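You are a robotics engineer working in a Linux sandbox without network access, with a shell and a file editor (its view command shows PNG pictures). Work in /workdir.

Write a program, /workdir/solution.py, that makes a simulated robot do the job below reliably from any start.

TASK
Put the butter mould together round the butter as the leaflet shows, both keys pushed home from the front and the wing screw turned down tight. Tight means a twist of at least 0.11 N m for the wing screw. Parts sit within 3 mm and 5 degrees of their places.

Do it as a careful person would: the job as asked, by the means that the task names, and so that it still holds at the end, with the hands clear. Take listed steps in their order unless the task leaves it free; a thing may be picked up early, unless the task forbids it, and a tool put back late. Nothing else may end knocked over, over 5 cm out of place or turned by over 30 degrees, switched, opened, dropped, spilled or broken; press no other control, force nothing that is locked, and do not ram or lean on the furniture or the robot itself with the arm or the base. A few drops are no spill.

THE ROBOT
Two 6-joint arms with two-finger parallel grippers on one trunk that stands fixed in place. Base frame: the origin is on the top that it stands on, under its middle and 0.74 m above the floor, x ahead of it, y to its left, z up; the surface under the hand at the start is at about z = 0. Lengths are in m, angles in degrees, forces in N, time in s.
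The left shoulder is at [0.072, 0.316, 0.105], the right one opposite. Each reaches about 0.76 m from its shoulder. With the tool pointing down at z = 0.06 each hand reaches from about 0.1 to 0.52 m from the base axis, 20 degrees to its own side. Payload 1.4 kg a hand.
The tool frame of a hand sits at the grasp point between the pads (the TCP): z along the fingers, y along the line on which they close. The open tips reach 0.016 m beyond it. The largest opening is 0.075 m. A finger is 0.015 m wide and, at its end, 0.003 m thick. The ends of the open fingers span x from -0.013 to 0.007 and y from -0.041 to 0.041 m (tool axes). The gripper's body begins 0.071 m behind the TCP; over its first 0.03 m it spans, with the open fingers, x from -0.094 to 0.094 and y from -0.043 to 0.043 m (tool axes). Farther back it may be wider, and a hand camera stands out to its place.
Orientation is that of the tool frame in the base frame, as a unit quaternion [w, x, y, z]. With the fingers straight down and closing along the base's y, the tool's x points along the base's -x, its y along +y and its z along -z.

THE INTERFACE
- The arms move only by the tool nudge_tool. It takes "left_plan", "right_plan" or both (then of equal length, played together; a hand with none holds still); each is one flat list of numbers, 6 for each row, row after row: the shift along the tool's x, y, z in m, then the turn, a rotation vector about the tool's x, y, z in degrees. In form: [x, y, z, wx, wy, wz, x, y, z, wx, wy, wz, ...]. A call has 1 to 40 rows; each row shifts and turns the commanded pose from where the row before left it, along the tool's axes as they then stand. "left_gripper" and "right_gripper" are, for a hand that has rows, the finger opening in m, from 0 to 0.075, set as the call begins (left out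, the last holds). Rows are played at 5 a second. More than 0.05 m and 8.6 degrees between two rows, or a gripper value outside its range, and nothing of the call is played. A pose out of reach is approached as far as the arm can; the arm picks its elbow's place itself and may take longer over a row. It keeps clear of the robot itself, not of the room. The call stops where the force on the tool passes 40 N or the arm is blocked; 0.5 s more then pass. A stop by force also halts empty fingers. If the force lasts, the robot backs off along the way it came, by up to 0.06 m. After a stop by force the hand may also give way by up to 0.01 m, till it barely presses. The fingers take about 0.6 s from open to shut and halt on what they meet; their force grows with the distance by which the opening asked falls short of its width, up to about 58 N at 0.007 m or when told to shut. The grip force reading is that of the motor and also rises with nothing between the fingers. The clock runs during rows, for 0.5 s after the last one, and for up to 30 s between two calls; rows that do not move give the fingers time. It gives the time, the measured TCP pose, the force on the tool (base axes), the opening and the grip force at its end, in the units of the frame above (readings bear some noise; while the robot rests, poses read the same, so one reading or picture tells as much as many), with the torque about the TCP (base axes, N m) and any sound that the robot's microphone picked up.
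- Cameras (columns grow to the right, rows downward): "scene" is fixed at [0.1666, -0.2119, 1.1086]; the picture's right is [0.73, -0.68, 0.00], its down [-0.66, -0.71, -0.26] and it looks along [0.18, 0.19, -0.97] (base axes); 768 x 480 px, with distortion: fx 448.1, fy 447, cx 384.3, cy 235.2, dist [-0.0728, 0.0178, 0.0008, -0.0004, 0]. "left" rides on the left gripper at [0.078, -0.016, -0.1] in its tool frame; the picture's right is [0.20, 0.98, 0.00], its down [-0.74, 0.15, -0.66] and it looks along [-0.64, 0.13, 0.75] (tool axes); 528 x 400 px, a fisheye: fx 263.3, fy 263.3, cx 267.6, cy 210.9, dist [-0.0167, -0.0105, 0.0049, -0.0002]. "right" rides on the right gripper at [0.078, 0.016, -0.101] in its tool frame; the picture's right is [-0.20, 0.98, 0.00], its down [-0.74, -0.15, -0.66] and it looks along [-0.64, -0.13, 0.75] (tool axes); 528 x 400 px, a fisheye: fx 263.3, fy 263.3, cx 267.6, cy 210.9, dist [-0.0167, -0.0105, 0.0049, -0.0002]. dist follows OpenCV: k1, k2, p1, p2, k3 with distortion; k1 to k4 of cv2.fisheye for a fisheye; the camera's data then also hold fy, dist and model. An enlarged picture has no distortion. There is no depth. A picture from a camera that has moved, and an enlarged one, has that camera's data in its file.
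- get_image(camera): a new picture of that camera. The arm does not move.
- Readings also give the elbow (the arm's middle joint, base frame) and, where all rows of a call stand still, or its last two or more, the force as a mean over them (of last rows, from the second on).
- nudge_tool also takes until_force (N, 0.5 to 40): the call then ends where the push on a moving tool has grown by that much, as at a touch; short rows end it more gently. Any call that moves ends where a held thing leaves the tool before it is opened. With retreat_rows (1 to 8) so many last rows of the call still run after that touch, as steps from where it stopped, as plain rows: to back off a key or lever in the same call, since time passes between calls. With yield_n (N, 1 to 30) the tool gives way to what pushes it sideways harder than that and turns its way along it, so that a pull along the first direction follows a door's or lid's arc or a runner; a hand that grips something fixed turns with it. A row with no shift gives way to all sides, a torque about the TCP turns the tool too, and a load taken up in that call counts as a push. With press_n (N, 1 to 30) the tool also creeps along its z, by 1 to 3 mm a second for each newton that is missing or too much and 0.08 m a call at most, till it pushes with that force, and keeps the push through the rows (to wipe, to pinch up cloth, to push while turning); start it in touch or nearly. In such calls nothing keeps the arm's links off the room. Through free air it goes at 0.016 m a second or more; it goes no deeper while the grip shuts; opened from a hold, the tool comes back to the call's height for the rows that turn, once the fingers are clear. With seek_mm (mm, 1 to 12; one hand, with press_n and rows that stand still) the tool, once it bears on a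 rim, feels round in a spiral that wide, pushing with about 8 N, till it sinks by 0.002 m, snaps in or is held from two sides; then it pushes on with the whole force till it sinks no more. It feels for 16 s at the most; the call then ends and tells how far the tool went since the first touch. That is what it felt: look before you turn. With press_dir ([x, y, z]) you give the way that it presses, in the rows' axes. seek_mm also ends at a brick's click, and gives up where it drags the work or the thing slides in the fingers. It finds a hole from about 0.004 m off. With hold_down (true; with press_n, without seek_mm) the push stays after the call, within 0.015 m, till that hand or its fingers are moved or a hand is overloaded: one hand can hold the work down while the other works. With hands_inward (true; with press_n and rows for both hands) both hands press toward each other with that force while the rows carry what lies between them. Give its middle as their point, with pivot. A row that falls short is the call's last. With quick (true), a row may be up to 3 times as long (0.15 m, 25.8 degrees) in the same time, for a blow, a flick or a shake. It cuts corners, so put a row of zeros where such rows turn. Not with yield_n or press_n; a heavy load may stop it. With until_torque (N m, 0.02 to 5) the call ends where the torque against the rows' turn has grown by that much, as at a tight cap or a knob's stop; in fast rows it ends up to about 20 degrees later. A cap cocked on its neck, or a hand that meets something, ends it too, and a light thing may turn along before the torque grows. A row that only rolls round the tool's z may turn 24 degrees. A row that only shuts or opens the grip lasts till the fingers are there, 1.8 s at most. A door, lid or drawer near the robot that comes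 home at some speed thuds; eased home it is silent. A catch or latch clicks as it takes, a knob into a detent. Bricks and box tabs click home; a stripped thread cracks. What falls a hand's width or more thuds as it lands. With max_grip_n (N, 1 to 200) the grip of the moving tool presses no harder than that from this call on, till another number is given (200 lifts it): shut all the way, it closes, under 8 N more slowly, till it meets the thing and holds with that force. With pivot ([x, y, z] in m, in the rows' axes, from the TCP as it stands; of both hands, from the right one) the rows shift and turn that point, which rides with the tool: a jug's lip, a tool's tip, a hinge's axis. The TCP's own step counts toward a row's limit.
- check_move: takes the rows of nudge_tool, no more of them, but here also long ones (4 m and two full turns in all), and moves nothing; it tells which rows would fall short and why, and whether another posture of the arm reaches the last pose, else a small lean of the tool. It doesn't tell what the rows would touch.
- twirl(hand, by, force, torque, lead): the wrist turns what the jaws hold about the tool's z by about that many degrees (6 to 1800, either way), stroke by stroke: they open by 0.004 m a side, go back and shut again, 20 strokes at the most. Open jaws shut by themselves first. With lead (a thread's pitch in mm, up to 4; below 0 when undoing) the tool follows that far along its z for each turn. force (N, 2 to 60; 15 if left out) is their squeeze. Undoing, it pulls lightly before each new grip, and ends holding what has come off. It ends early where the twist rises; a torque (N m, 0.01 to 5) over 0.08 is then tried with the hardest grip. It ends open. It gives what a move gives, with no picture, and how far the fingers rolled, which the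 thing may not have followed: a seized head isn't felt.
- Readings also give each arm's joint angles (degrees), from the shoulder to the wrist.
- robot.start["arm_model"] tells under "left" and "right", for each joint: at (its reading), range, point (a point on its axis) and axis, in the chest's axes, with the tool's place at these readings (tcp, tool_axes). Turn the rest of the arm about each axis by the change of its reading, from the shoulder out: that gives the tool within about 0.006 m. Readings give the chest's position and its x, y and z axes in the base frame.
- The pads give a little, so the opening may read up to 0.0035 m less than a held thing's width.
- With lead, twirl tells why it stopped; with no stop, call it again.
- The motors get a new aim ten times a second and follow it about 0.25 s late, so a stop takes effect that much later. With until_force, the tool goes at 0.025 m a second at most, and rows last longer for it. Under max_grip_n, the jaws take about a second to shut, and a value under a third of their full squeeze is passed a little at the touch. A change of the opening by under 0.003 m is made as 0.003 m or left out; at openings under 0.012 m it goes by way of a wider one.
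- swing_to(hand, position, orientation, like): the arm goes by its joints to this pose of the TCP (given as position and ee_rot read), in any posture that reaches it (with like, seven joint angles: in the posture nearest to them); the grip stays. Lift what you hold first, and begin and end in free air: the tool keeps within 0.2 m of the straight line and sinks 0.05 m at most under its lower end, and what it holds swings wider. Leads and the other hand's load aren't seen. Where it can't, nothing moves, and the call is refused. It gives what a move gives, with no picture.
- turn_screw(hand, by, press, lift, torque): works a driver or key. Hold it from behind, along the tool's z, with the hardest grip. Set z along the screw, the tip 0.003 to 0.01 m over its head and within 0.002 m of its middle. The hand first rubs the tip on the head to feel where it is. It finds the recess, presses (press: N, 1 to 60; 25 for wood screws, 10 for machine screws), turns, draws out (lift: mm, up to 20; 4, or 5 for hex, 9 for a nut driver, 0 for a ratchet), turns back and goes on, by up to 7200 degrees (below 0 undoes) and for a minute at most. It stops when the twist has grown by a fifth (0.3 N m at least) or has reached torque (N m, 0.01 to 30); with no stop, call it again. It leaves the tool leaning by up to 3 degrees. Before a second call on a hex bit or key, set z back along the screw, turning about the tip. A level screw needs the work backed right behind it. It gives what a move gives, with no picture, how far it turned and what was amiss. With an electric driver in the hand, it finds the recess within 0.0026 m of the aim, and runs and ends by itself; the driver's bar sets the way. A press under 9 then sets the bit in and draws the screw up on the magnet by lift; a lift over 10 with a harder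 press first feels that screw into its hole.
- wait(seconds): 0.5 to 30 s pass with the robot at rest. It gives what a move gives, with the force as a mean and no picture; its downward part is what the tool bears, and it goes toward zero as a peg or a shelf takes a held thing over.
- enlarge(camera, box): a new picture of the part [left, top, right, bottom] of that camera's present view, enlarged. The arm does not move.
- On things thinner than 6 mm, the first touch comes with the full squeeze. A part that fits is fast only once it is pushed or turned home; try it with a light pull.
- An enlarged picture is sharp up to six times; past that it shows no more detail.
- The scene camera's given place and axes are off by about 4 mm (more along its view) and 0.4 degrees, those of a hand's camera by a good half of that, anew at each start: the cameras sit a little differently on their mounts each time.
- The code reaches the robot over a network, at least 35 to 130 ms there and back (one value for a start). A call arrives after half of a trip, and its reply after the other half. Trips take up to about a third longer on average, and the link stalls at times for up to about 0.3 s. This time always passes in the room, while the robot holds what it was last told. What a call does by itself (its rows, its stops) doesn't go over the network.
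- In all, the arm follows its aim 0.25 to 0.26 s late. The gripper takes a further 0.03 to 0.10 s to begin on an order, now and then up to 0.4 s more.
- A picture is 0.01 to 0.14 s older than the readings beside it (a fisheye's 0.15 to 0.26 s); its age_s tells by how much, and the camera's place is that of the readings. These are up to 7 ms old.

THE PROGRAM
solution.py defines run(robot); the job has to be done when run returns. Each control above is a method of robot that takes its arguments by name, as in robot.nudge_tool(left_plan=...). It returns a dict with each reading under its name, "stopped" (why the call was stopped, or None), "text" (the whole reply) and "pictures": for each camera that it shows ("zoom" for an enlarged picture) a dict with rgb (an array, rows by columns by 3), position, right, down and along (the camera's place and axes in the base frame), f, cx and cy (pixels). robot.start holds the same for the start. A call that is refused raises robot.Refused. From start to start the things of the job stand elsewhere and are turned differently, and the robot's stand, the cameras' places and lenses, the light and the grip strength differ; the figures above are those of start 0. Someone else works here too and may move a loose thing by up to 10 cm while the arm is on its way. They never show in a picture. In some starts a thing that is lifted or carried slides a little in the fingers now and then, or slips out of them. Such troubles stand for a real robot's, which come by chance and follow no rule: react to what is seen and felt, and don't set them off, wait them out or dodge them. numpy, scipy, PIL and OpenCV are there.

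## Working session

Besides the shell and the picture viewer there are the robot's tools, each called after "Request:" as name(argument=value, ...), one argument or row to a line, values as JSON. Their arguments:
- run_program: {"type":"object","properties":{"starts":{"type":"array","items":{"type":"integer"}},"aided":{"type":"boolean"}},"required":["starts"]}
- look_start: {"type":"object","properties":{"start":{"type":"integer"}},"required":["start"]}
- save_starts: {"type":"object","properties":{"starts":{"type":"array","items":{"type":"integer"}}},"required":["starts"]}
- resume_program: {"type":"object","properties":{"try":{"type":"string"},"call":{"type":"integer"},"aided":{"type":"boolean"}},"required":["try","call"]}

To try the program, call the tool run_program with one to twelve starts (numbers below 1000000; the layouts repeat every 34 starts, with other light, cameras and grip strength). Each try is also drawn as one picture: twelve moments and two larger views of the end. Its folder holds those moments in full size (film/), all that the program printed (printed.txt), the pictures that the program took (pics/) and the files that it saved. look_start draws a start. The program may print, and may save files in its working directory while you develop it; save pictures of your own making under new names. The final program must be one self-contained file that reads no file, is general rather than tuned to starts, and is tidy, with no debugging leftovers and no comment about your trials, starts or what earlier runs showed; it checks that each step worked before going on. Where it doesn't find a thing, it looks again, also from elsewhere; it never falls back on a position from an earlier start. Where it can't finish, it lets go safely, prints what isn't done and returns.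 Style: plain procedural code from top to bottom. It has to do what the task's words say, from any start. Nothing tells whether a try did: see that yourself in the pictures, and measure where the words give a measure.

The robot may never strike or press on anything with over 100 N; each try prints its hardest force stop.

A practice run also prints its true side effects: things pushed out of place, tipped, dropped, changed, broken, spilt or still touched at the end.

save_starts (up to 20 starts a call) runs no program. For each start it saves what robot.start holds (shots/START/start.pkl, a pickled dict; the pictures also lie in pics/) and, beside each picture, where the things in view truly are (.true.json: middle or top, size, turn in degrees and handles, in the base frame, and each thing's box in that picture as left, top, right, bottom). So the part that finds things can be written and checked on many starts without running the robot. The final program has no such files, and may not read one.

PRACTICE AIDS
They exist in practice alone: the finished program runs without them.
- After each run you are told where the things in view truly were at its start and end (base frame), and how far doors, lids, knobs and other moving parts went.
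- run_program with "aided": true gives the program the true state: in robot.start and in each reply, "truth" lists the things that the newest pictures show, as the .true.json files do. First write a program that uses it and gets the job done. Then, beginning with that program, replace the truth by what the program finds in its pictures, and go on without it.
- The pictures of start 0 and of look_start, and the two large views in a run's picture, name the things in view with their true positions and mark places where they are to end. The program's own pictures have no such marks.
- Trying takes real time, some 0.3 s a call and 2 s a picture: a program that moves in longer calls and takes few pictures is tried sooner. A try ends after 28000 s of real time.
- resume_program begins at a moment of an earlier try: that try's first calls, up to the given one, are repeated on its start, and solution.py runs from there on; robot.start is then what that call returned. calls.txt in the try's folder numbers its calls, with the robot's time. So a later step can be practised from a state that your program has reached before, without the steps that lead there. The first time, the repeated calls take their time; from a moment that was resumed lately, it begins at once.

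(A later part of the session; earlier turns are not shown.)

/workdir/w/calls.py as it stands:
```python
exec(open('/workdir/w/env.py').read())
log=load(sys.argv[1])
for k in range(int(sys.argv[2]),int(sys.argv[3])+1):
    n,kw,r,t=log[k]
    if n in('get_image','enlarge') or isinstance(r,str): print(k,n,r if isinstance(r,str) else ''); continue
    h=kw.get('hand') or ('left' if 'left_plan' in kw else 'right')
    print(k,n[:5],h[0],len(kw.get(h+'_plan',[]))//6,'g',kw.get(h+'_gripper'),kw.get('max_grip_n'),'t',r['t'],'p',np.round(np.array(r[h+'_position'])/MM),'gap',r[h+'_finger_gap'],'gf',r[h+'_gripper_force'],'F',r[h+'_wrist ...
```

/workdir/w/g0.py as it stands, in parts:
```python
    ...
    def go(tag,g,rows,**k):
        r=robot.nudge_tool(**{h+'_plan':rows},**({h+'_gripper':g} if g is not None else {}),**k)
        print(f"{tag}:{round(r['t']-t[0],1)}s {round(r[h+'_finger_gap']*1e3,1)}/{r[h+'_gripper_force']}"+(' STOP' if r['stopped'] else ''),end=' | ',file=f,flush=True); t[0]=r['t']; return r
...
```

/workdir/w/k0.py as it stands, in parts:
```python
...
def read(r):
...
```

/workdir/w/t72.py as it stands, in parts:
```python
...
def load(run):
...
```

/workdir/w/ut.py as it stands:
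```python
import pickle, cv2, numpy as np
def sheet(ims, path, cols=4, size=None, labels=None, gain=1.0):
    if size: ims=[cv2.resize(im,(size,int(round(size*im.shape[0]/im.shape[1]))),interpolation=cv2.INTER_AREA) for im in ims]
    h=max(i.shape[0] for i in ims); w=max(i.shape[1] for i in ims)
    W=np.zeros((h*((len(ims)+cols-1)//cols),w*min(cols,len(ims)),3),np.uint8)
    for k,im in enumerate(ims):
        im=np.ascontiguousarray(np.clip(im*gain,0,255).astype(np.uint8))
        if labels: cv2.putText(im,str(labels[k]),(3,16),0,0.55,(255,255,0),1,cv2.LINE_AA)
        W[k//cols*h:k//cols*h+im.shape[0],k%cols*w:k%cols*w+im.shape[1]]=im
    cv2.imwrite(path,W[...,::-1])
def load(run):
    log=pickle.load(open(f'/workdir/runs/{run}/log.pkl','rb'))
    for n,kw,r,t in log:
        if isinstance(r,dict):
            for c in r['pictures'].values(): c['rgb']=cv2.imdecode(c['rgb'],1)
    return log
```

```bash
cd /workdir; sed -n 31,52p runs/053_start55/trace.txt; python3 w/calls.py 053_start55 110 165; cat runs/053_start55/printed.txt | head
```

```text
 110 STEP butter
 110 pick left butter (412.3,12.7,5.0,89.8) grip [13.  0. 31.] tilt -3 lean 0  up [0. 0. 1.]
 114   look l butter m0.86/263 w0.80 shift [-3.2 -1.3 -3.4]
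 117   look l butter m0.87/281 w0.84 shift [-1.8  0.5 -0.2]
 120   look l butter m0.87/281 w0.85 shift [-1.   0.7 -0.4]
 123   look l butter m0.82/282 w0.81 shift [-0.9  0.3  0.5]
 125   gap 48.0 4.0
 129   look l | load m0.87/206 slip [  1.1  -0.2 -16.7] [-0.  -1.5 -0.1]
 129 insert butter
 133   look l base m0.78/495 w0.78 shift [ 2.5  5.4 -3.5] | load m0.82/210 off [ -6.1   9.8 122.4] [ 7.4  5.4 -0.6]
 137   look l base m0.85/1005 w0.85 shift [ 1.5  2.1 -3.5] | load m0.80/208 off [-0.8  0.8 18.1] [ 0.1 -0.8  0.1]
 140   look l base m0.85/1027 w0.85 shift [0.4 0.7 0. ] | load m0.79/211 off [ 0.8  0.1 24. ] [-0.1  0.  -0.1]
 144   look l base m0.83/778 w0.81 shift [0.8 0.1 0.1] | load m0.80/212 off [ 0.5 -0.8  3.3] [-0.3 -0.1 -0.1]
 147   look l base m0.83/784 w0.82 shift [ 1.1  0.1 -0.4] | load m0.80/213 off [-0.1  0.   4.2] [0.  0.  0.1]
 148   feed [ 0.5  0.4 -0.8]
 150   look l base m0.84/776 w0.83 shift [ 1.   0.5 -0.3] | load m0.80/215 off [ 0.3  0.3 -0.6] [-0.2 -1.   0.2]
 155   look l butter m0.62/258 w0.76 shift [ 1.2  2.6 -0.5] at (-0.4,1.0,43.9,-180.0)
 155   seat [0.44 0.97 0.  ]
 155 STEP back side
 155 pick left side (361.9,547.5,5.0,-107.7) grip [68.  0. 56.] tilt 0 lean 0  up [0. 0. 1.]
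 159   look l side m0.79/302 w0.80 shift [ 2.6 -3.  -3.1]
 162   look l side m0.76/433 w0.79 shift [0.4 0.7 0.3]
110 enlarge 
111 swing l 0 g None None t 158.6 p [284. 176. 116.] gap 0.0601 gf 0.0 F [-0.5, 0.9, -2.2] 
112 nudge l 28 g 0.07200000000000001 None t 165.2 p [407.  36.  98.] gap 0.0722 gf 0.0 F [8.0, -5.0, 2.2] 
113 get_image 
114 enlarge 
115 nudge l 7 g None None t 167.7 p [407.  35.  59.] gap 0.0722 gf 0.0 F [-1.2, 1.1, 0.2] 
116 get_image 
117 enlarge 
118 nudge l 7 g None None t 170.1 p [407.  35.  59.] gap 0.0722 gf 0.1 F [-0.5, 0.6, 1.5] 
119 get_image 
120 enlarge 
121 nudge l 7 g None None t 172.6 p [406.  35.  56.] gap 0.0722 gf 0.0 F [6.7, -5.0, 3.5] 
122 get_image 
123 enlarge 
124 nudge l 5 g None None t 174.6 p [406.  34.  35.] gap 0.0722 gf 0.0 F [3.5, -1.8, 2.2] 
125 nudge l 1 g 0.0 4 t 176.9 p [406.  34.  34.] gap 0.048 gf 4.0 F [-3.2, 4.0, 0.3] 
126 nudge l 4 g None None t 179.0 p [404.  35.  51.] gap 0.0441 gf 4.0 F [1.3, -0.4, 0.4] 
127 nudge l 3 g None None t 180.2 p [403.  35.  85.] gap 0.0441 gf 7.4 F [-4.2, 4.0, -5.7] 
128 get_image 
129 enlarge 
130 swing l 0 g None None t 181.2 p [404.  34.  87.] gap 0.0441 gf 7.4 F [1.6, -0.3, -3.0] 
131 nudge l 24 g None None t 187.1 p [310. 188. 209.] gap 0.0441 gf 7.7 F [3.9, -1.0, 1.7] 
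132 get_image 
133 enlarge 
134 swing l 0 g None None t 188.3 p [310. 188. 209.] gap 0.0441 gf 7.4 F [3.2, 0.0, 1.1] 
135 nudge l 9 g None None t 190.7 p [308. 190. 108.] gap 0.0441 gf 7.2 F [0.3, 1.4, -0.4] 
136 get_image 
137 enlarge 
138 nudge l 7 g None None t 193.1 p [306. 190. 114.] gap 0.0441 gf 8.0 F [1.3, -0.1, 0.0] 
139 get_image 
140 enlarge 
141 nudge l 3 g None None t 194.6 p [307. 190.  96.] gap 0.0441 gf 7.4 F [-0.1, -0.4, 0.4] 
142 nudge l 7 g None None t 196.6 p [306. 191.  93.] gap 0.0441 gf 7.7 F [-3.4, 1.5, -1.0] 
143 get_image 
144 enlarge 
145 nudge l 7 g None None t 198.8 p [306. 190.  94.] gap 0.0441 gf 7.8 F [0.6, 0.4, 1.6] 
146 get_image 
147 enlarge 
148 nudge l 3 g None None t 200.3 p [307. 190.  88.] gap 0.0441 gf 7.3 F [4.2, 0.6, 1.7] 
149 get_image 
150 enlarge 
151 nudge l 1 g 0.058 None t 201.6 p [307. 190.  88.] gap 0.0581 gf 0.0 F [1.2, -1.6, 1.2] 
152 nudge l 4 g None None t 202.9 p [307. 190. 111.] gap 0.0581 gf 0.0 F [-1.2, 0.4, -2.0] 
153 nudge l 3 g None None t 204.1 p [307. 191. 150.] gap 0.0581 gf 0.0 F [-5.6, 2.3, -3.9] 
154 get_image 
155 enlarge 
156 swing l 0 g None None t 205.5 p [307. 190. 150.] gap 0.0581 gf 0.0 F [-3.6, 1.7, -2.4] 
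157 nudge l 23 g 0.028 None t 210.7 p [333. 481. 134.] gap 0.0269 gf 0.1 F [-2.3, -1.2, 0.0] 
158 get_image 
159 enlarge 
160 nudge l 7 g None None t 213.2 p [337. 477.  90.] gap 0.0269 gf 0.0 F [-2.7, 0.1, -0.1] 
161 get_image 
162 enlarge 
163 nudge l 6 g None None t 215.4 p [338. 478.  62.] gap 0.0269 gf 0.0 F [0.5, 1.0, 1.3] 
164 nudge l 1 g 0.0 200 t 216.4 p [338. 478.  61.] gap 0.0094 gf 53.6 F [-0.4, 1.0, 1.8] 
165 nudge l 4 g None None t 217.8 p [337. 477.  80.] gap 0.0094 gf 54.2 F [-1.4, -0.8, -4.2] 
calls 937 real s 1867 cpu 78 rss 418
```

```bash
cd /workdir; cat > w/t80.py <<'E'
exec(open('/workdir/w/env.py').read())
import glob
for d in sorted(glob.glob('/workdir/runs/'+sys.argv[1]+'_start*')):
    run=d.split('/')[-1]
    try: log=load(run)
    except Exception as e: continue
    for k,(n,kw,r,t) in enumerate(log):
        if n=='nudge_tool' and kw.get('max_grip_n',200)<20 and not isinstance(r,str):
            h='left' if 'left_plan' in kw else 'right'
            out=[]
            for j in range(k,min(k+40,len(log))):
                n2,kw2,r2,_=log[j]
                if n2!='nudge_tool' or isinstance(r2,str) or h+'_plan' not in kw2: continue
                if j>k and kw2.get(h+'_gripper'): break
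                out.append(f"{r2[h+'_finger_gap']*1000:.1f}/{r2[h+'_gripper_force']}")
            print(run,k,h[0],'dt',round(r['t']-log[k-1][2]['t'],1) if 't' in log[k-1][2] else '',' '.join(out[:6]),'...',out[-1])
E
for r in 053 046 047 044 040 041 042 043; do python3 w/t80.py $r; done; cat w/g0.py
```

```text
053_start52 182 l dt 2.3 47.9/4.1 47.9/4.7 47.9/3.8 47.9/4.0 47.9/3.5 47.9/4.6 ... 47.9/4.4
053_start55 125 l dt 2.3 48.0/4.0 44.1/4.0 44.1/7.4 44.1/7.7 44.1/7.2 44.1/8.0 ... 44.1/7.3
053_start57 192 r dt 2.2 46.7/10.9 46.4/7.6 46.4/7.4 46.4/6.8 46.4/7.9 46.4/7.5 ... 46.4/7.2
053_start73 273 r dt 2.4 48.2/4.3 48.0/4.4 48.0/4.2 48.0/3.9 48.0/4.3 48.0/4.0 ... 48.0/3.9
053_start74 147 l dt 2.4 48.0/4.3 48.0/4.6 48.0/3.8 48.0/4.5 48.0/3.8 48.0/3.7 ... 48.0/4.3
053_start76 187 l dt 2.4 48.0/4.0 48.0/3.9 48.0/3.7 48.0/4.0 48.0/3.7 48.0/3.7 ... 48.0/3.3
053_start78 146 r dt 2.2 47.5/8.8 46.2/7.4 46.2/7.3 46.2/7.1 46.2/7.1 46.2/7.3 ... 46.2/7.4
053_start79 121 l dt 2.4 48.0/4.1 48.0/4.6 48.0/4.0 48.0/4.4 48.0/4.0 48.0/3.9 ... 48.0/3.9
053_start79 146 l dt 2.3 48.0/4.7 47.8/3.9 47.8/4.2 47.8/4.1 47.8/4.6 47.8/4.3 ... 47.8/4.7
053_start80 152 r dt 2.4 47.8/4.3 47.8/4.6 47.8/4.9 30.0/0.1 0.2/0.0 ... 0.2/0.0
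053_start80 205 r dt 2.4 48.0/4.1 48.0/4.3 48.0/4.3 48.0/4.4 48.0/3.8 48.0/4.5 ... 48.0/2.9
053_start80 230 l dt 2.4 47.8/4.1 47.8/3.9 47.8/4.1 47.8/4.5 47.8/3.7 47.8/4.2 ... 47.8/4.2
053_start81 173 r dt 2.3 48.8/2.8 46.4/7.5 46.4/6.7 46.4/6.8 46.4/6.7 46.4/6.6 ... 46.4/6.6
053_start81 206 l dt 2.4 47.6/3.6 48.0/2.6 48.0/2.6 48.0/2.5 48.0/2.5 48.0/2.6 ... 48.0/2.4
044_start36 178 r dt 2.5 46.8/10.4 ... 46.8/10.4
044_start36 196 r dt 2.2 48.5/3.8 48.5/3.5 47.3/6.6 47.3/6.3 47.3/6.4 47.3/6.4 ... 47.3/6.0
044_start36 197 r dt 0.8 48.5/3.5 47.3/6.6 47.3/6.3 47.3/6.4 47.3/6.4 47.3/5.8 ... 47.3/6.0
044_start42 234 l dt 2.1 48.0/4.3 48.0/4.3 48.0/4.1 48.0/4.2 48.0/3.9 48.0/3.8 ... 48.0/4.1
044_start42 235 l dt 0.8 48.0/4.3 48.0/4.1 48.0/4.2 48.0/3.9 48.0/3.8 48.0/4.1 ... 48.0/4.1
044_start44 199 r dt 2.6 47.2/6.2 47.2/6.5 47.2/6.6 32.0/0.0 5.8/0.1 ... 5.8/0.1
044_start44 200 r dt 0.9 47.2/6.5 47.2/6.6 32.0/0.0 5.8/0.1 ... 5.8/0.1
044_start44 204 r dt 0.8 5.8/0.1 ... 5.8/0.1
044_start44 256 r dt 2.4 47.9/4.6 47.9/4.6 47.9/4.0 47.9/4.0 47.9/4.1 47.9/4.2 ... 47.9/4.0
044_start44 257 r dt 0.8 47.9/4.6 47.9/4.0 47.9/4.0 47.9/4.1 47.9/4.2 47.9/5.0 ... 47.9/4.0
044_start48 162 r dt 2.2 47.3/9.3 46.3/8.6 46.3/8.6 46.3/8.7 46.3/8.4 46.3/8.2 ... 46.3/8.5
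044_start48 163 r dt 1.3 46.3/8.6 46.3/8.6 46.3/8.7 46.3/8.4 46.3/8.2 46.3/8.5 ... 46.3/8.5
044_start48 197 l dt 2.2 47.9/3.1 47.9/3.4 45.2/17.5 45.5/7.7 45.5/8.2 45.5/8.2 ... 45.5/8.0
044_start48 198 l dt 0.7 47.9/3.4 45.2/17.5 45.5/7.7 45.5/8.2 45.5/8.2 45.5/8.6 ... 45.5/8.0
044_start49 170 l dt 2.0 47.4/8.8 47.1/7.2 47.1/7.3 47.1/7.4 47.1/7.1 47.1/7.2 ... 47.1/7.4
044_start49 171 l dt 0.8 47.1/7.2 47.1/7.3 47.1/7.4 47.1/7.1 47.1/7.2 47.1/7.4 ... 47.1/7.4
044_start49 193 l dt 2.1 47.9/3.6 47.9/4.5 47.9/3.9 47.9/4.1 47.9/4.8 47.9/4.3 ... 47.9/3.9
044_start49 194 l dt 0.8 47.9/4.5 47.9/3.9 47.9/4.1 47.9/4.8 47.9/4.3 47.9/4.1 ... 47.9/3.9
044_start50 130 l dt 2.2 48.0/4.5 48.0/4.0 48.0/4.2 48.0/3.9 48.0/4.2 48.0/4.3 ... 48.0/4.0
044_start50 131 l dt 0.7 48.0/4.0 48.0/4.2 48.0/3.9 48.0/4.2 48.0/4.3 48.0/4.1 ... 48.0/4.0
044_start52 230 l dt 2.0 47.3/8.9 47.0/7.2 47.0/7.8 47.0/7.6 47.0/7.3 47.0/7.7 ... 47.0/8.0
044_start52 231 l dt 0.7 47.0/7.2 47.0/7.8 47.0/7.6 47.0/7.3 47.0/7.7 47.0/7.9 ... 47.0/8.0
044_start53 187 r dt 2.1 46.8/14.1 42.8/18.4 ... 42.8/18.4
044_start53 188 r dt 1.3 42.8/18.4 ... 42.8/18.4
044_start53 252 r dt 2.4 48.0/4.5 48.0/5.1 42.2/19.0 41.5/7.4 41.5/7.6 41.5/7.7 ... 41.5/7.6
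044_start53 253 r dt 0.7 48.0/5.1 42.2/19.0 41.5/7.4 41.5/7.6 41.5/7.7 41.5/7.6 ... 41.5/7.6
044_start54 230 l dt 2.8 47.1/8.0 ... 47.1/8.0
044_start54 242 l dt 2.1 47.8/3.8 47.8/4.6 47.8/4.2 47.8/4.1 47.8/4.5 47.8/4.0 ... 47.8/4.1
044_start54 243 l dt 0.8 47.8/4.6 47.8/4.2 47.8/4.1 47.8/4.5 47.8/4.0 47.8/4.0 ... 47.8/4.1
044_start55 228 l dt 2.2 48.0/4.4 48.0/4.5 48.0/4.1 48.0/4.0 48.0/3.9 48.0/4.2 ... 48.0/4.2
044_start55 229 l dt 0.8 48.0/4.5 48.0/4.1 48.0/4.0 48.0/3.9 48.0/4.2 48.0/4.3 ... 48.0/4.2
044_start56 341 r dt 2.6 47.2/6.7 47.2/6.5 47.2/6.3 47.2/6.8 47.2/7.4 47.2/6.7 ... 47.2/6.5
044_start56 342 r dt 0.8 47.2/6.5 47.2/6.3 47.2/6.8 47.2/7.4 47.2/6.7 47.2/6.5 ... 47.2/6.5
044_start56 369 l dt 2.2 48.0/3.3 48.0/3.8 48.0/3.3 48.0/4.1 48.0/4.0 48.0/4.0 ... 48.0/4.1
044_start56 370 l dt 0.9 48.0/3.8 48.0/3.3 48.0/4.1 48.0/4.0 48.0/4.0 48.0/4.1 ... 48.0/4.1
044_start57 292 r dt 2.2 47.1/6.8 47.1/6.2 47.1/7.4 47.1/7.0 47.1/7.5 47.1/6.6 ... 47.1/6.8
044_start57 293 r dt 0.7 47.1/6.2 47.1/7.4 47.1/7.0 47.1/7.5 47.1/6.6 47.1/6.2 ... 47.1/6.8
040_start0 167 l dt 2.1 47.1/7.4 47.1/7.2 47.1/7.1 47.1/6.8 47.1/7.4 47.1/6.9 ... 47.1/7.0
040_start0 168 l dt 0.7 47.1/7.2 47.1/7.1 47.1/6.8 47.1/7.4 47.1/6.9 47.1/7.0 ... 47.1/7.0
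040_start0 200 l dt 2.2 48.0/4.2 48.0/4.8 48.0/4.2 48.0/4.3 48.0/4.1 48.0/4.6 ... 48.0/4.6
040_start0 201 l dt 0.7 48.0/4.8 48.0/4.2 48.0/4.3 48.0/4.1 48.0/4.6 48.0/4.3 ... 48.0/4.6
040_start1 260 r dt 2.2 47.9/4.1 47.9/4.4 47.9/3.7 47.9/4.0 47.9/4.9 47.9/3.8 ... 47.9/4.7
040_start1 261 r dt 0.8 47.9/4.4 47.9/3.7 47.9/4.0 47.9/4.9 47.9/3.8 47.9/4.7 ... 47.9/4.7
040_start1 288 l dt 2.2 47.9/4.6 47.9/4.3 47.9/3.8 47.9/3.8 47.9/4.0 47.9/4.1 ... 47.9/4.0
040_start1 289 l dt 0.8 47.9/4.3 47.9/3.8 47.9/3.8 47.9/4.0 47.9/4.1 47.9/4.3 ... 47.9/4.0
040_start14 182 l dt 2.2 47.9/3.8 47.9/3.6 47.9/4.6 47.9/4.3 47.9/4.4 47.9/3.9 ... 47.9/4.6
040_start14 183 l dt 1.0 47.9/3.6 47.9/4.6 47.9/4.3 47.9/4.4 47.9/3.9 47.9/4.6 ... 47.9/4.6
040_start14 239 l dt 2.2 47.8/4.5 47.8/4.5 47.8/4.5 47.8/4.6 47.8/4.0 47.8/4.6 ... 47.8/4.7
040_start14 240 l dt 0.8 47.8/4.5 47.8/4.5 47.8/4.6 47.8/4.0 47.8/4.6 47.8/4.5 ... 47.8/4.7
040_start15 193 l dt 2.4 48.0/4.4 48.0/4.7 48.0/3.6 33.4/0.1 1.3/0.1 ... 1.3/0.1
040_start15 194 l dt 0.8 48.0/4.7 48.0/3.6 33.4/0.1 1.3/0.1 ... 1.3/0.1
040_start15 198 l dt 0.9 1.3/0.1 ... 1.3/0.1
040_start18 257 l dt 2.1 48.0/4.4 48.0/4.1 48.0/4.2 48.0/4.6 48.0/3.9 48.0/4.6 ... 48.0/4.3
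040_start18 258 l dt 0.8 48.0/4.1 48.0/4.2 48.0/4.6 48.0/3.9 48.0/4.6 48.0/4.1 ... 48.0/4.3
040_start2 195 r dt 2.0 48.3/3.9 48.3/3.3 48.3/3.0 48.3/3.5 48.3/3.6 48.3/2.9 ... 48.3/3.6
040_start2 196 r dt 0.7 48.3/3.3 48.3/3.0 48.3/3.5 48.3/3.6 48.3/2.9 48.3/3.6 ... 48.3/3.6
040_start22 484 r dt 2.2 48.3/3.3 48.3/4.2 48.3/4.0 48.3/4.2 45.4/7.0 45.4/6.9 ... 45.4/6.9
040_start22 485 r dt 0.8 48.3/4.2 48.3/4.0 48.3/4.2 45.4/7.0 45.4/6.9 45.4/6.6 ... 45.4/6.9
040_start3 177 r dt 2.4 47.8/5.5 47.8/4.5 47.8/4.5 47.8/4.7 47.8/4.9 47.8/4.6 ... 47.8/4.5
040_start3 178 r dt 0.8 47.8/4.5 47.8/4.5 47.8/4.7 47.8/4.9 47.8/4.6 47.8/4.5 ... 47.8/4.5
040_start3 208 l dt 2.2 48.0/3.8 48.0/4.5 48.0/4.1 48.0/4.3 48.0/3.9 48.0/4.2 ... 48.0/4.3
040_start3 209 l dt 0.8 48.0/4.5 48.0/4.1 48.0/4.3 48.0/3.9 48.0/4.2 48.0/3.4 ... 48.0/4.3
040_start4 196 r dt 2.2 48.2/3.7 48.2/4.2 48.2/3.5 48.2/3.9 48.2/4.0 48.2/3.3 ... 48.2/3.8
040_start4 197 r dt 0.8 48.2/4.2 48.2/3.5 48.2/3.9 48.2/4.0 48.2/3.3 48.2/3.8 ... 48.2/3.8
040_start4 230 l dt 2.4 47.9/4.6 47.9/4.3 47.9/4.2 47.9/4.6 47.9/4.4 47.9/4.0 ... 47.9/3.6
040_start4 231 l dt 0.7 47.9/4.3 47.9/4.2 47.9/4.6 47.9/4.4 47.9/4.0 47.9/4.3 ... 47.9/3.6
040_start6 238 l dt 2.2 48.0/3.9 48.0/4.2 48.0/3.6 48.0/4.0 48.0/4.3 48.0/3.7 ... 48.0/3.9
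040_start6 239 l dt 0.8 48.0/4.2 48.0/3.6 48.0/4.0 48.0/4.3 48.0/3.7 48.0/4.7 ... 48.0/3.9
040_start9 224 r dt 2.2 47.9/4.4 47.9/3.5 47.9/4.1 47.9/4.3 47.9/4.9 47.9/3.9 ... 47.9/4.5
040_start9 225 r dt 0.8 47.9/3.5 47.9/4.1 47.9/4.3 47.9/4.9 47.9/3.9 47.9/4.5 ... 47.9/4.5
040_start9 252 l dt 2.2 47.9/4.2 47.9/4.0 47.9/4.6 47.9/3.7 47.9/4.0 47.9/4.0 ... 47.9/4.0
040_start9 253 l dt 0.8 47.9/4.0 47.9/4.6 47.9/3.7 47.9/4.0 47.9/4.0 47.9/3.8 ... 47.9/4.0
043_start15 1 l dt 0.9 1.3/0.0 ... 1.3/0.0
043_start15 53 l dt 2.5 47.2/7.4 47.0/7.4 47.0/7.1 47.0/7.1 47.0/7.2 47.0/7.2 ... 47.0/7.3
043_start15 54 l dt 0.9 47.0/7.4 47.0/7.1 47.0/7.1 47.0/7.2 47.0/7.2 47.0/7.3 ... 47.0/7.3
043_start15 76 l dt 2.3 47.9/4.1 47.9/4.1 47.9/4.6 47.9/4.6 47.9/3.9 47.9/3.8 ... 47.9/4.7
043_start15 77 l dt 0.8 47.9/4.1 47.9/4.6 47.9/4.6 47.9/3.9 47.9/3.8 47.9/4.2 ... 47.9/4.7
import numpy as np
def run(robot):
    f=open('trace.txt','w'); t=[robot.start['t']]; s=[1]; h='left'
    def go(tag,g,rows,**k):
        r=robot.nudge_tool(**{h+'_plan':rows},**({h+'_gripper':g} if g is not None else {}),**k)
        print(f"{tag}:{round(r['t']-t[0],1)}s {round(r[h+'_finger_gap']*1e3,1)}/{r[h+'_gripper_force']}"+(' STOP' if r['stopped'] else ''),end=' | ',file=f,flush=True); t[0]=r['t']; return r
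    still=[0]*6
    def tiny():
        s[0]*=-1; return [0.0003*s[0],0,0,0,0,0]
    rng=np.random.default_rng(0); at=np.zeros(2)
    for i in range(CYCLES):
        r=variant(go,still,tiny,i)
        go('o',0.066,still); print(file=f)
        if r[h+'_gripper_force']<0.8: break
        to=rng.uniform(-1,1,2)*(0.003,3); d=to-at; at=to
        robot.nudge_tool(**{h+'_plan':[0,float(d[0]),0,0,0,float(d[1])]}); t[0]+=0.75
```

```bash
cd /workdir; for d in runs/04[6-9]_* runs/05[0-2]_*; do echo "== $d"; sed -n '/^CYCLES/,$p' $d/solution.py | head -20; head -4 $d/trace.txt | cut -c1-260; done
```

```text
== runs/046_start74
open 0.054 1.0 54.0 0.0 -
A 0.0472 0.9 47.0 0.1 -
A2 None 0.8 47.0 0.0 -
open 0.054 1.0 54.0 0.1 -
== runs/047_start74
CYCLES=40
def variant(go,still,tiny,i):
    go('54',0.054,still); go('47',0.0472,still); return go('t',None,tiny())
54:0.9s 54.2/0.1 | 47:1.6s 46.9/8.3 STOP | t:0.8s 46.9/8.1 | o:1.0s 65.9/0.0 | 
54:1.0s 53.9/0.0 | 47:1.0s 47.8/4.6 | t:0.7s 47.8/4.5 | o:1.0s 65.8/0.0 | 
54:1.0s 53.8/0.1 | 47:1.0s 47.8/5.0 | t:0.7s 47.8/5.4 | o:1.0s 65.8/0.0 | 
54:1.0s 53.8/0.0 | 47:1.0s 47.9/6.1 | t:0.7s 47.9/6.1 | o:1.0s 65.9/0.2 | 
== runs/048_start74
CYCLES=40
def variant(go,still,tiny,i):
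    go('54',0.054,still); go('51',0.051,still); go('48',0.048,still); return go('t',None,tiny())
54:0.9s 54.2/0.1 | 51:0.8s 51.2/0.7 | 48:1.5s 47.6/5.2 STOP | t:0.7s 47.6/5.7 | o:1.0s 65.6/0.1 | 
54:1.1s 53.6/0.0 | 51:1.3s 50.6/0.2 | 48:1.3s 48.2/3.1 | t:0.7s 48.2/3.6 | o:1.0s 66.2/0.1 | 
54:1.3s 54.2/0.3 | 51:0.8s 51.4/0.2 | 48:0.9s 47.3/6.9 STOP | t:0.8s 47.3/6.4 | o:1.0s 66.2/0.0 | 
54:1.0s 54.2/0.1 | 51:0.8s 51.4/0.2 | 48:0.9s 47.5/8.5 STOP | t:0.8s 47.5/9.1 | o:1.0s 65.5/0.1 | 
== runs/049_start74
CYCLES=40
def variant(go,still,tiny,i):
    go('47',0.0472,tiny()+tiny()+tiny()+tiny()); return go('t',None,tiny())
47:1.6s 47.0/7.8 STOP | t:0.7s 47.0/7.6 | o:1.0s 66.0/0.1 | 
47:1.1s 47.2/6.9 STOP | t:0.8s 47.2/7.0 | o:1.0s 66.2/0.1 | 
47:1.6s 46.6/10.7 STOP | t:0.8s 46.6/10.7 | o:1.0s 65.6/0.0 | 
47:1.2s 47.5/0.0 STOP | t:0.8s 47.5/0.0 | o:0.9s 65.5/0.0 | 
== runs/050_start74
CYCLES=30
def variant(go,still,tiny,i):
    go('54',0.054,[0,0,-0.003,0,0,0]); go('47',0.0472,[0,0,0.003,0,0,0]); return go('t',None,tiny()+tiny()+tiny()+tiny())
54:1.2s 54.2/0.0 | 47:1.6s 46.9/7.9 STOP | t:1.4s 46.9/7.9 | o:1.0s 65.9/0.1 | 
54:1.4s 53.9/0.0 | 47:1.2s 47.8/4.3 | t:1.4s 47.8/4.6 | o:1.0s 65.8/0.0 | 
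54:1.4s 53.8/0.0 | 47:1.5s 46.8/9.6 STOP | t:1.3s 46.8/9.8 | o:1.0s 65.8/0.0 | 
54:0.8s 53.8/0.1 | 47:1.4s 46.9/13.3 STOP | t:1.4s 46.9/12.9 | o:1.0s 65.9/0.0 | 
== runs/051_start74
CYCLES=14
def variant(go,still,tiny,i):
    go('shut',0.0,still,max_grip_n=4); go('up',None,[0,0,-0.005,0,0,0]*4);  go('t',None,tiny()+tiny()+tiny()+tiny()); return go('dn',None,[0,0,0.005,0,0,0]*4)
shut:2.3s 48.0/3.7 | up:1.4s 48.0/4.3 | t:1.4s 48.0/4.1 | dn:1.4s 48.1/4.9 | o:1.0s 66.1/0.1 | 
shut:1.8s 48.7/2.7 | up:1.3s 48.7/2.9 | t:1.4s 48.7/3.0 | dn:1.4s 48.7/2.8 | o:1.0s 65.8/0.2 | 
shut:1.9s 47.9/4.1 | up:1.4s 47.9/4.9 | t:1.4s 47.9/4.8 | dn:1.4s 47.9/5.4 | o:1.0s 65.9/0.2 | 
shut:2.0s 48.4/6.2 | up:1.4s 48.4/5.7 | t:1.4s 48.4/5.6 | dn:1.4s 48.4/5.4 | o:0.9s 66.4/0.0 | 
== runs/052_start74
CYCLES=70
def variant(go,still,tiny,i):
    go('shut',0.0,still,max_grip_n=4.5); go('up',None,[0,0,-0.006,0,0,0]*4);  go('up',None,[0,0,-0.015,0,0,0]*3); go('t',None,[0.02,0,0,0,0,4]*3+[0,0,0,0,0,0]+[0,0,0,0,0,-4,-0.02,0,0,0,0,0]*3); return go('dn',None,[0,0,0.015,0,0,0]*3+[0,0,0.006,0,0,0]*4)
shut:2.3s 48.0/3.7 | up:1.4s 48.0/4.2 | up:1.3s 48.0/4.1 | t:2.5s 48.0/4.3 | dn:2.0s 48.1/4.2 | o:1.4s 72.0/0.0 | 
shut:2.4s 48.2/4.9 | up:1.3s 48.1/3.5 | up:1.3s 48.1/3.7 | t:2.6s 48.1/3.7 | dn:2.0s 48.1/3.4 | o:1.0s 72.1/0.0 | 
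shut:2.3s 48.7/3.2 | up:1.4s 48.7/2.9 | up:1.2s 48.7/2.8 | t:2.6s 48.7/2.8 | dn:2.0s 48.7/1.9 | o:0.9s 71.8/0.1 | 
shut:2.4s 48.5/6.3 | up:1.4s 48.4/5.8 | up:1.2s 48.4/6.0 | t:2.6s 48.4/6.2 | dn:2.0s 48.4/6.0 | o:1.0s 72.4/0.0 | 
```

```bash
cd /workdir; cut -c1-130 runs/052_start74/trace.txt | head -72; python3 - <<'E'
exec(open('/workdir/w/env.py').read())
log=load('053_start55')
for k in (125,126,127): print(log[k][2]['text'] if 'text' in log[k][2] else log[k][2].keys()); print()
E
```

```text
shut:2.3s 48.0/3.7 | up:1.4s 48.0/4.2 | up:1.3s 48.0/4.1 | t:2.5s 48.0/4.3 | dn:2.0s 48.1/4.2 | o:1.4s 72.0/0.0 | 
shut:2.4s 48.2/4.9 | up:1.3s 48.1/3.5 | up:1.3s 48.1/3.7 | t:2.6s 48.1/3.7 | dn:2.0s 48.1/3.4 | o:1.0s 72.1/0.0 | 
shut:2.3s 48.7/3.2 | up:1.4s 48.7/2.9 | up:1.2s 48.7/2.8 | t:2.6s 48.7/2.8 | dn:2.0s 48.7/1.9 | o:0.9s 71.8/0.1 | 
shut:2.4s 48.5/6.3 | up:1.4s 48.4/5.8 | up:1.2s 48.4/6.0 | t:2.6s 48.4/6.2 | dn:2.0s 48.4/6.0 | o:1.0s 72.4/0.0 | 
shut:2.4s 48.4/4.1 | up:1.3s 48.4/4.1 | up:1.2s 48.4/4.7 | t:2.6s 48.4/4.0 | dn:2.0s 48.2/3.4 | o:1.0s 72.2/0.1 | 
shut:2.4s 48.2/3.9 | up:1.4s 48.2/4.0 | up:1.2s 48.2/4.4 | t:2.6s 48.2/3.7 | dn:2.0s 48.2/3.6 | o:1.0s 72.2/0.0 | 
shut:2.1s 49.3/3.9 | up:1.9s 45.8/18.3 | up:1.2s 46.8/7.9 | t:2.6s 46.8/8.6 | dn:2.0s 46.9/8.6 | o:1.4s 71.8/0.0 | 
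shut:2.3s 47.9/4.5 | up:1.4s 47.9/4.3 | up:1.2s 47.9/3.9 | t:2.6s 47.9/4.8 | dn:1.9s 47.9/4.7 | o:1.0s 71.9/0.1 | 
shut:2.4s 48.0/4.5 | up:1.4s 47.9/3.9 | up:1.1s 47.9/4.4 | t:2.8s 47.9/4.7 | dn:2.0s 47.9/4.2 | o:1.0s 71.9/0.2 | 
shut:2.4s 48.1/4.8 | up:1.4s 48.0/4.0 | up:1.2s 48.0/3.8 | t:2.6s 48.0/3.8 | dn:2.0s 48.0/4.2 | o:1.0s 72.0/0.1 | 
shut:2.3s 48.6/3.2 | up:1.9s 46.1/12.8 | up:1.2s 46.6/8.5 | t:2.6s 46.6/8.4 | dn:2.0s 46.6/8.1 | o:1.4s 71.6/0.0 | 
shut:2.4s 48.4/3.3 | up:1.4s 48.2/3.0 | up:1.2s 48.2/2.8 | t:2.6s 48.2/2.9 | dn:1.9s 48.2/2.3 | o:1.4s 72.2/0.1 | 
shut:2.4s 48.1/4.8 | up:1.4s 48.0/3.9 | up:1.2s 48.0/3.6 | t:2.5s 48.0/4.3 | dn:2.0s 48.0/3.8 | o:1.0s 72.0/0.1 | 
shut:2.5s 48.0/4.2 | up:1.3s 47.9/4.2 | up:1.2s 47.9/4.2 | t:2.6s 47.9/3.8 | dn:2.0s 47.9/4.1 | o:1.0s 71.9/0.1 | 
shut:2.4s 48.1/4.5 | up:1.4s 48.1/4.4 | up:1.2s 48.1/4.4 | t:2.6s 48.1/4.1 | dn:2.0s 48.1/4.6 | o:1.0s 72.1/0.0 | 
shut:2.4s 47.9/4.6 | up:1.4s 47.9/3.6 | up:1.2s 47.9/4.1 | t:2.5s 47.9/4.0 | dn:2.0s 47.9/4.0 | o:1.0s 71.9/0.0 | 
shut:2.4s 48.0/4.4 | up:1.3s 47.9/3.7 | up:1.2s 47.9/4.1 | t:2.6s 47.9/4.2 | dn:2.0s 47.9/4.0 | o:0.9s 71.9/0.0 | 
shut:2.5s 48.0/4.3 | up:1.4s 48.0/4.2 | up:1.2s 48.0/4.2 | t:2.6s 48.0/3.9 | dn:1.9s 48.0/4.4 | o:1.0s 72.0/0.1 | 
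shut:2.2s 47.0/11.5 | up:1.4s 46.7/7.6 | up:1.1s 46.7/7.6 | t:2.6s 46.7/7.2 | dn:2.0s 46.7/7.5 | o:1.0s 71.8/0.1 | 
shut:2.3s 48.6/4.3 | up:2.1s 45.8/21.2 | up:1.2s 46.8/7.4 | t:2.6s 46.8/7.1 | dn:2.0s 46.8/7.1 | o:1.4s 71.8/0.1 | 
shut:2.4s 48.6/3.2 | up:2.0s 45.4/5.5 | up:1.2s 46.3/6.9 | t:2.6s 46.3/7.2 | dn:2.0s 46.3/7.7 | o:1.4s 72.2/0.1 | 
shut:2.4s 45.8/10.7 | up:1.4s 46.1/8.2 | up:1.2s 46.1/7.7 | t:2.6s 46.1/7.4 | dn:2.0s 46.2/7.9 | o:0.9s 72.2/0.1 | 
shut:2.4s 45.8/10.9 | up:1.4s 46.0/8.1 | up:1.2s 46.0/8.0 | t:2.5s 46.0/8.7 | dn:2.0s 46.0/7.7 | o:1.4s 72.0/0.0 | 
shut:2.2s 46.8/7.0 | up:1.4s 46.7/6.9 | up:1.1s 46.7/6.2 | t:2.6s 46.7/6.4 | dn:2.0s 46.7/6.2 | o:1.0s 71.8/0.0 | 
shut:2.4s 47.4/4.4 | up:1.4s 47.4/3.3 | up:1.2s 47.4/3.5 | t:2.6s 47.4/3.2 | dn:2.0s 47.4/3.2 | o:0.9s 72.4/0.0 | 
shut:2.4s 46.8/5.8 | up:1.6s 46.7/5.4 | up:1.1s 46.7/5.1 | t:2.6s 46.7/4.7 | dn:2.0s 46.7/5.6 | o:1.0s 71.8/0.1 | 
shut:2.3s 47.8/4.2 | up:1.9s 45.7/9.1 | up:1.2s 45.6/8.5 | t:2.6s 45.6/8.1 | dn:2.0s 45.6/7.7 | o:1.0s 71.6/0.1 | 
shut:2.4s 47.3/3.3 | up:1.9s 45.0/6.1 | up:1.2s 45.5/7.8 | t:2.6s 45.5/8.0 | dn:2.1s 45.5/8.4 | o:1.4s 72.5/0.1 | 
shut:2.6s 46.1/6.2 | up:1.4s 46.1/6.5 | up:1.2s 46.1/6.1 | t:2.6s 46.1/6.2 | dn:1.9s 46.1/5.9 | o:1.0s 72.1/0.0 | 
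shut:2.4s 47.8/3.3 | up:1.5s 47.8/3.6 | up:1.1s 47.8/2.7 | t:2.6s 47.8/3.3 | dn:2.0s 47.8/3.3 | o:1.0s 71.8/0.1 | 
shut:2.9s 44.5/17.7 | up:1.4s 45.6/7.8 | up:1.2s 45.6/7.9 | t:2.5s 45.6/8.1 | dn:2.0s 45.6/7.9 | o:1.4s 71.6/0.1 | 
shut:2.5s 47.2/2.8 | up:1.4s 47.2/3.3 | up:1.2s 47.2/2.9 | t:2.6s 47.2/2.7 | dn:2.0s 47.2/3.0 | o:1.4s 72.2/0.0 | 
shut:2.5s 46.6/5.8 | up:1.4s 46.6/6.0 | up:1.2s 46.6/6.5 | t:2.6s 46.6/5.4 | dn:2.0s 46.6/5.4 | o:0.9s 71.5/0.2 | 
shut:2.5s 47.5/3.3 | up:1.4s 47.5/3.5 | up:1.2s 47.5/3.0 | t:2.6s 47.5/2.9 | dn:1.9s 47.5/2.7 | o:1.0s 72.5/0.1 | 
shut:2.7s 46.3/7.3 | up:1.4s 46.3/6.4 | up:1.2s 46.3/6.7 | t:2.5s 46.3/6.9 | dn:2.0s 46.3/6.9 | o:1.0s 72.2/0.2 | 
shut:2.5s 48.0/3.8 | up:1.8s 44.9/6.6 | up:1.2s 45.2/8.5 | t:2.6s 45.2/8.4 | dn:2.0s 45.4/8.2 | o:1.4s 72.2/0.0 | 
shut:2.5s 47.0/6.8 | up:1.4s 46.9/6.1 | up:1.2s 46.9/6.7 | t:2.6s 46.9/6.6 | dn:1.9s 46.9/6.2 | o:1.0s 71.9/0.1 | 
shut:2.2s 46.6/6.2 | up:1.4s 46.6/6.1 | up:1.2s 46.6/5.9 | t:2.6s 46.6/5.8 | dn:2.0s 46.6/6.1 | o:1.0s 72.5/0.1 | 
shut:2.4s 46.0/5.1 | up:1.3s 46.0/6.2 | up:1.2s 46.0/5.6 | t:2.6s 46.0/5.6 | dn:2.0s 46.0/5.6 | o:1.0s 72.0/0.1 | 
shut:2.4s 47.6/3.1 | up:1.4s 47.6/3.3 | up:1.2s 47.6/3.0 | t:2.6s 47.6/2.9 | dn:2.0s 47.6/2.9 | o:0.9s 71.6/0.0 | 
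shut:2.4s 47.3/3.6 | up:1.9s 45.4/6.2 | up:1.2s 45.5/7.0 | t:2.6s 45.5/6.4 | dn:1.9s 45.6/7.7 | o:1.4s 71.5/0.2 | 
shut:2.5s 45.0/10.7 | up:1.4s 45.4/7.7 | up:1.2s 45.4/7.3 | t:2.5s 45.4/8.3 | dn:2.0s 45.4/8.0 | o:1.4s 72.4/0.0 | 
shut:2.5s 46.4/4.4 | up:1.4s 46.4/4.3 | up:1.2s 46.4/4.3 | t:2.6s 46.4/4.3 | dn:1.9s 46.4/4.3 | o:1.0s 72.4/0.0 | 
shut:2.7s 45.8/6.5 | up:1.4s 45.8/6.4 | up:1.2s 45.8/6.0 | t:2.6s 45.8/6.1 | dn:1.9s 45.8/6.3 | o:1.0s 71.9/0.0 | 
shut:2.5s 45.7/7.1 | up:1.4s 45.7/7.0 | up:1.1s 45.7/7.3 | t:2.6s 45.7/6.7 | dn:2.0s 45.7/7.3 | o:1.0s 71.8/0.0 | 
shut:2.4s 45.1/10.3 | up:1.4s 45.4/7.7 | up:1.2s 45.4/7.6 | t:2.5s 45.4/7.4 | dn:2.0s 45.4/7.7 | o:1.0s 72.4/0.1 | 
shut:2.6s 46.0/5.8 | up:1.3s 46.0/6.2 | up:1.2s 46.0/5.9 | t:2.6s 46.0/6.0 | dn:2.0s 46.0/5.6 | o:1.0s 72.0/0.1 | 
shut:2.4s 45.7/7.2 | up:1.4s 45.7/7.1 | up:1.2s 45.7/6.1 | t:2.6s 45.7/6.4 | dn:1.9s 45.7/6.7 | o:1.0s 71.8/0.0 | 
shut:2.4s 45.0/9.7 | up:1.4s 45.4/7.2 | up:1.2s 45.4/7.3 | t:2.6s 45.4/7.6 | dn:1.9s 45.4/7.6 | o:1.0s 72.4/0.0 | 
shut:2.6s 45.8/6.3 | up:1.3s 45.8/6.0 | up:1.2s 45.8/6.0 | t:2.6s 45.8/5.5 | dn:2.0s 45.8/6.4 | o:1.0s 71.9/0.1 | 
shut:2.4s 45.7/6.8 | up:1.4s 45.7/6.7 | up:1.2s 45.7/6.6 | t:2.6s 45.7/7.4 | dn:1.9s 45.7/7.1 | o:1.0s 71.8/0.1 | 
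shut:2.5s 47.6/4.2 | up:2.4s 45.1/8.7 | up:1.2s 45.1/8.7 | t:2.6s 45.1/8.4 | dn:2.0s 45.1/9.0 | o:1.4s 72.1/0.0 | 
shut:2.8s 47.8/3.2 | up:2.1s 45.1/8.6 | up:1.2s 45.1/8.8 | t:2.8s 45.1/8.2 | dn:2.5s 45.5/7.3 | o:1.4s 72.5/0.1 | 
shut:2.4s 45.8/5.1 | up:1.4s 45.8/5.0 | up:1.2s 45.8/5.0 | t:2.6s 45.8/5.4 | dn:2.0s 46.0/5.8 | o:1.4s 72.0/0.0 | 
shut:2.3s 45.4/10.6 | up:1.4s 45.6/7.6 | up:1.2s 45.6/8.0 | t:2.6s 45.6/7.4 | dn:1.9s 45.6/7.6 | o:1.0s 71.6/0.1 | 
shut:2.5s 46.1/4.7 | up:1.4s 46.1/5.4 | up:1.2s 46.1/5.1 | t:2.5s 46.1/4.4 | dn:2.0s 46.1/4.6 | o:1.0s 72.1/0.0 | 
shut:2.4s 47.8/3.3 | up:1.9s 45.0/8.9 | up:1.2s 45.1/8.5 | t:2.6s 45.1/8.1 | dn:2.5s 45.5/7.2 | o:1.4s 72.5/0.1 | 
shut:2.5s 45.8/5.9 | up:1.4s 45.8/6.1 | up:1.2s 45.8/5.4 | t:2.6s 45.8/5.7 | dn:2.0s 45.8/5.8 | o:1.0s 71.8/0.0 | 
shut:2.4s 47.4/2.9 | up:2.4s 45.1/9.0 STOP | up:1.2s 45.1/7.7 | t:2.6s 45.1/8.4 | dn:2.5s 45.8/6.5 | o:1.4s 71.8/0.1 | 
shut:2.5s 45.1/9.1 | up:1.3s 45.4/7.3 | up:1.2s 45.4/7.3 | t:2.6s 45.4/7.2 | dn:2.0s 45.5/7.4 | o:1.4s 72.4/0.1 | 
shut:2.5s 46.6/4.3 | up:1.4s 46.4/4.6 | up:1.2s 46.4/4.0 | t:2.6s 46.4/4.1 | dn:2.0s 46.4/4.0 | o:1.4s 72.2/0.1 | 
shut:2.6s 46.4/3.3 | up:1.4s 46.4/3.8 | up:1.2s 46.4/3.2 | t:2.6s 46.4/4.0 | dn:1.9s 46.4/3.6 | o:1.4s 72.2/0.1 | 
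shut:2.6s 46.4/4.1 | up:1.4s 46.3/4.3 | up:1.1s 46.3/3.7 | t:2.6s 46.3/3.3 | dn:2.0s 46.3/4.3 | o:1.4s 72.2/0.0 | 
shut:2.6s 46.6/4.6 | up:1.4s 46.4/3.2 | up:1.2s 46.4/2.6 | t:2.5s 46.4/3.2 | dn:2.0s 46.4/3.8 | o:1.4s 72.4/0.1 | 
shut:2.7s 46.4/4.8 | up:1.4s 46.4/4.4 | up:1.1s 46.4/4.7 | t:2.6s 46.4/4.7 | dn:2.0s 46.4/5.1 | o:1.4s 72.2/0.1 | 
shut:2.4s 46.4/3.8 | up:1.4s 46.4/3.1 | up:1.1s 46.4/3.7 | t:2.8s 46.3/3.2 | dn:2.0s 46.3/3.0 | o:1.0s 72.2/0.0 | 
shut:2.6s 46.6/4.9 | up:1.3s 46.3/3.8 | up:1.2s 46.3/3.9 | t:2.6s 46.3/4.1 | dn:2.0s 46.3/3.7 | o:0.9s 72.2/0.0 | 
shut:2.5s 46.6/4.5 | up:1.4s 46.3/3.9 | up:1.2s 46.3/3.9 | t:2.7s 46.3/2.9 | dn:2.0s 46.3/2.1 | o:1.4s 72.2/0.2 | 
shut:2.6s 45.8/6.1 | up:1.4s 45.8/5.3 | up:1.1s 45.8/5.5 | t:2.6s 45.8/5.5 | dn:2.0s 45.8/5.2 | o:1.4s 71.8/0.1 | 
shut:2.5s 46.3/4.0 | up:1.3s 46.2/4.1 | up:1.2s 46.2/3.9 | t:2.6s 46.2/3.8 | dn:2.0s 46.3/4.1 | o:1.4s 72.2/0.1 | 
t: 176.9
left_position: [0.4059, 0.0345, 0.0343]
left_ee_rot: [0.001, 0.69, 0.723, -0.033]
left_wrist_force: [-3.2, 4.0, 0.3]
left_mean force: [-2.69, 2.8, 0.34]
left_wrist_torque: [-0.1, -0.08, 0.02]
left_finger_gap: 0.048
left_gripper_force: 4.0
left_joint angles: [40.3, 47.1, 0.0, 58.5, 74.4, 86.2, -47.0]
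left_elbow: [0.2231, 0.1619, 0.285]
right_position: [0.2211, -0.3726, 0.2403]
right_ee_rot: [0.252, 0.225, 0.94, -0.047]
right_wrist_force: [0.5, 0.9, -0.1]
right_mean force: [0.23, 0.03, 0.42]
right_wrist_torque: [0.04, 0.02, 0.02]
right_finger_gap: 0.0749
right_gripper_force: 0.0
right_joint angles: [-25.3, -30.7, 0.0, 101.0, 80.0, 89.3, 1.8]
right_elbow: [-0.0441, -0.251, 0.3321]
left joints allow a turn about the tool's z of: [70.0, -170.0]
chest position: [0.0, -0.0001, 0.105]
chest axes: [[1.0, 0.0, 0.0], [0.0, 1.0, 0.0], [0.0, 0.0, 1.0]]

t: 179.0
left_position: [0.4038, 0.035, 0.0508]
left_ee_rot: [-0.007, 0.69, 0.723, -0.035]
left_wrist_force: [1.3, -0.4, 0.4]
left_wrist_torque: [-0.02, 0.01, -0.01]
left_finger_gap: 0.0441
left_gripper_force: 4.0
left_joint angles: [40.3, 48.0, 0.0, 53.4, 79.7, 86.0, -47.0]
left_elbow: [0.225, 0.16, 0.2819]
right_position: [0.2211, -0.3725, 0.2403]
right_ee_rot: [0.252, 0.225, 0.94, -0.047]
right_wrist_force: [1.1, 0.0, 0.4]
right_wrist_torque: [0.03, 0.07, -0.01]
right_finger_gap: 0.0749
right_gripper_force: 0.0
right_joint angles: [-25.3, -30.7, 0.0, 101.0, 80.0, 89.3, 1.8]
right_elbow: [-0.0441, -0.251, 0.3321]
left joints allow a turn about the tool's z of: [70.0, -170.0]
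chest position: [0.0, -0.0001, 0.105]
chest axes: [[1.0, 0.0, 0.0], [0.0, 1.0, 0.0], [0.0, 0.0, 1.0]]

t: 180.2
left_position: [0.4033, 0.0346, 0.0847]
left_ee_rot: [-0.004, 0.69, 0.723, -0.037]
left_wrist_force: [-4.2, 4.0, -5.7]
left_wrist_torque: [-0.03, -0.05, -0.03]
left_finger_gap: 0.0441
left_gripper_force: 7.4
left_joint angles: [40.3, 48.8, 0.0, 44.0, 87.8, 85.8, -47.0]
left_elbow: [0.2269, 0.1579, 0.2792]
right_position: [0.2211, -0.3726, 0.2403]
right_ee_rot: [0.252, 0.225, 0.94, -0.047]
right_wrist_force: [0.1, -0.4, 0.5]
right_wrist_torque: [0.05, 0.01, -0.01]
right_finger_gap: 0.0749
right_gripper_force: 0.1
right_joint angles: [-25.3, -30.7, 0.0, 101.0, 80.0, 89.3, 1.8]
right_elbow: [-0.0441, -0.251, 0.3321]
left joints allow a turn about the tool's z of: [70.0, 0.0]
chest position: [0.0, -0.0001, 0.105]
chest axes: [[1.0, 0.0, 0.0], [0.0, 1.0, 0.0], [0.0, 0.0, 1.0]]
```

```bash
cd /workdir; cp w/g0.py solution.py; cat >> solution.py <<'E'

CYCLES=45
def variant(go,still,tiny,i):
    r=go('shut',0.0,still,max_grip_n=4.5)
    go('up',r['left_finger_gap']-0.0006,[0,0,-0.006,0,0,0]*4);  go('up',None,[0,0,-0.015,0,0,0]*3); return go('dn',None,[0,0,0.015,0,0,0]*3+[0,0,0.006,0,0,0]*4)
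E
```

```text
(no output)
```

Request:
resume_program(
  try="045_start74",
  call=160,
)

```text
start 74: the program ran to its end; ended at 295 s after 11 calls; force stops 0; side effects: mould butter broken; picture: runs/054_start74/film.png
truly, at the start (base frame, m): mould base middle [0.425, 0.244, 0.078], turned 92.0 degrees; pattern block middle [0.149, 0.122, 0.006], turned 91.0 degrees; block of butter middle [0.33, 0.02, 0.021], turned -95.0 degrees; pressing block middle [0.429, -0.121, 0.017], turned 167.0 degrees; long side middle [0.388, 0.552, 0.037], turned -69.0 degrees; end board middle [0.313, 0.523, 0.033], turned -69.0 degrees; wooden key middle [0.187, -0.004, 0.009], turned 162.0 degrees; long side middle [0.425, 0.566, 0.037], turned -69.0 degrees; end board middle [0.35, 0.537, 0.033], turned -69.0 degrees; wooden key middle [0.221, -0.161, 0.009], turned -154.0 degrees; bridge bar middle [0.238, 0.247, 0.008], turned -97.0 degrees; wing screw middle [0.464, 0.58, 0.032], turned -69.0 degrees; drying block middle [0.389, 0.552, 0.01], turned -69.0 degrees; leaflet middle [0.631, -0.056, 0.133], turned -92.0 degrees; butter slab middle [0.33, 0.02, 0.003], turned -95.0 degrees
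truly, at the end (base frame, m): mould base middle [0.386, 0.274, 0.078], turned 105.0 degrees; pattern block middle [0.387, 0.274, 0.038], turned -74.0 degrees; block of butter middle [0.32, 0.024, 0.021], turned -93.0 degrees; pressing block middle [0.429, -0.121, 0.017], turned 167.0 degrees; long side middle [0.388, 0.552, 0.037], turned -69.0 degrees; end board middle [0.313, 0.523, 0.033], turned -69.0 degrees; wooden key middle [0.187, -0.004, 0.009], turned 162.0 degrees; long side middle [0.425, 0.566, 0.037], turned -69.0 degrees; end board middle [0.35, 0.537, 0.033], turned -69.0 degrees; wooden key middle [0.221, -0.161, 0.009], turned -154.0 degrees; bridge bar middle [0.196, 0.375, 0.008], turned -91.0 degrees; wing screw middle [0.464, 0.58, 0.032], turned -69.0 degrees; butter slab middle [0.33, 0.02, 0.003], turned -95.0 degrees; leaflet middle [0.631, -0.056, 0.133], turned -92.0 degrees
```

```bash
cd /workdir; cat runs/054_start74/trace.txt; cat runs/054_start74/printed.txt; tail -5 solution.py
```

```text
shut:2.3s 48.0/3.7 | up:1.4s 48.0/4.2 | up:1.3s 48.0/4.1 | dn:1.9s 48.0/4.5 | o:1.0s 66.0/0.0 | 
shut:1.9s 47.9/11.9 | up:1.3s 47.2/0.1 | up:1.2s 47.0/0.1 | dn:2.0s 47.0/0.1 | o:1.8s 66.1/0.3 | 

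CYCLES=45
def variant(go,still,tiny,i):
    r=go('shut',0.0,still,max_grip_n=4.5)
    go('up',r['left_finger_gap']-0.0006,[0,0,-0.006,0,0,0]*4);  go('up',None,[0,0,-0.015,0,0,0]*3); return go('dn',None,[0,0,0.015,0,0,0]*3+[0,0,0.006,0,0,0]*4)
```

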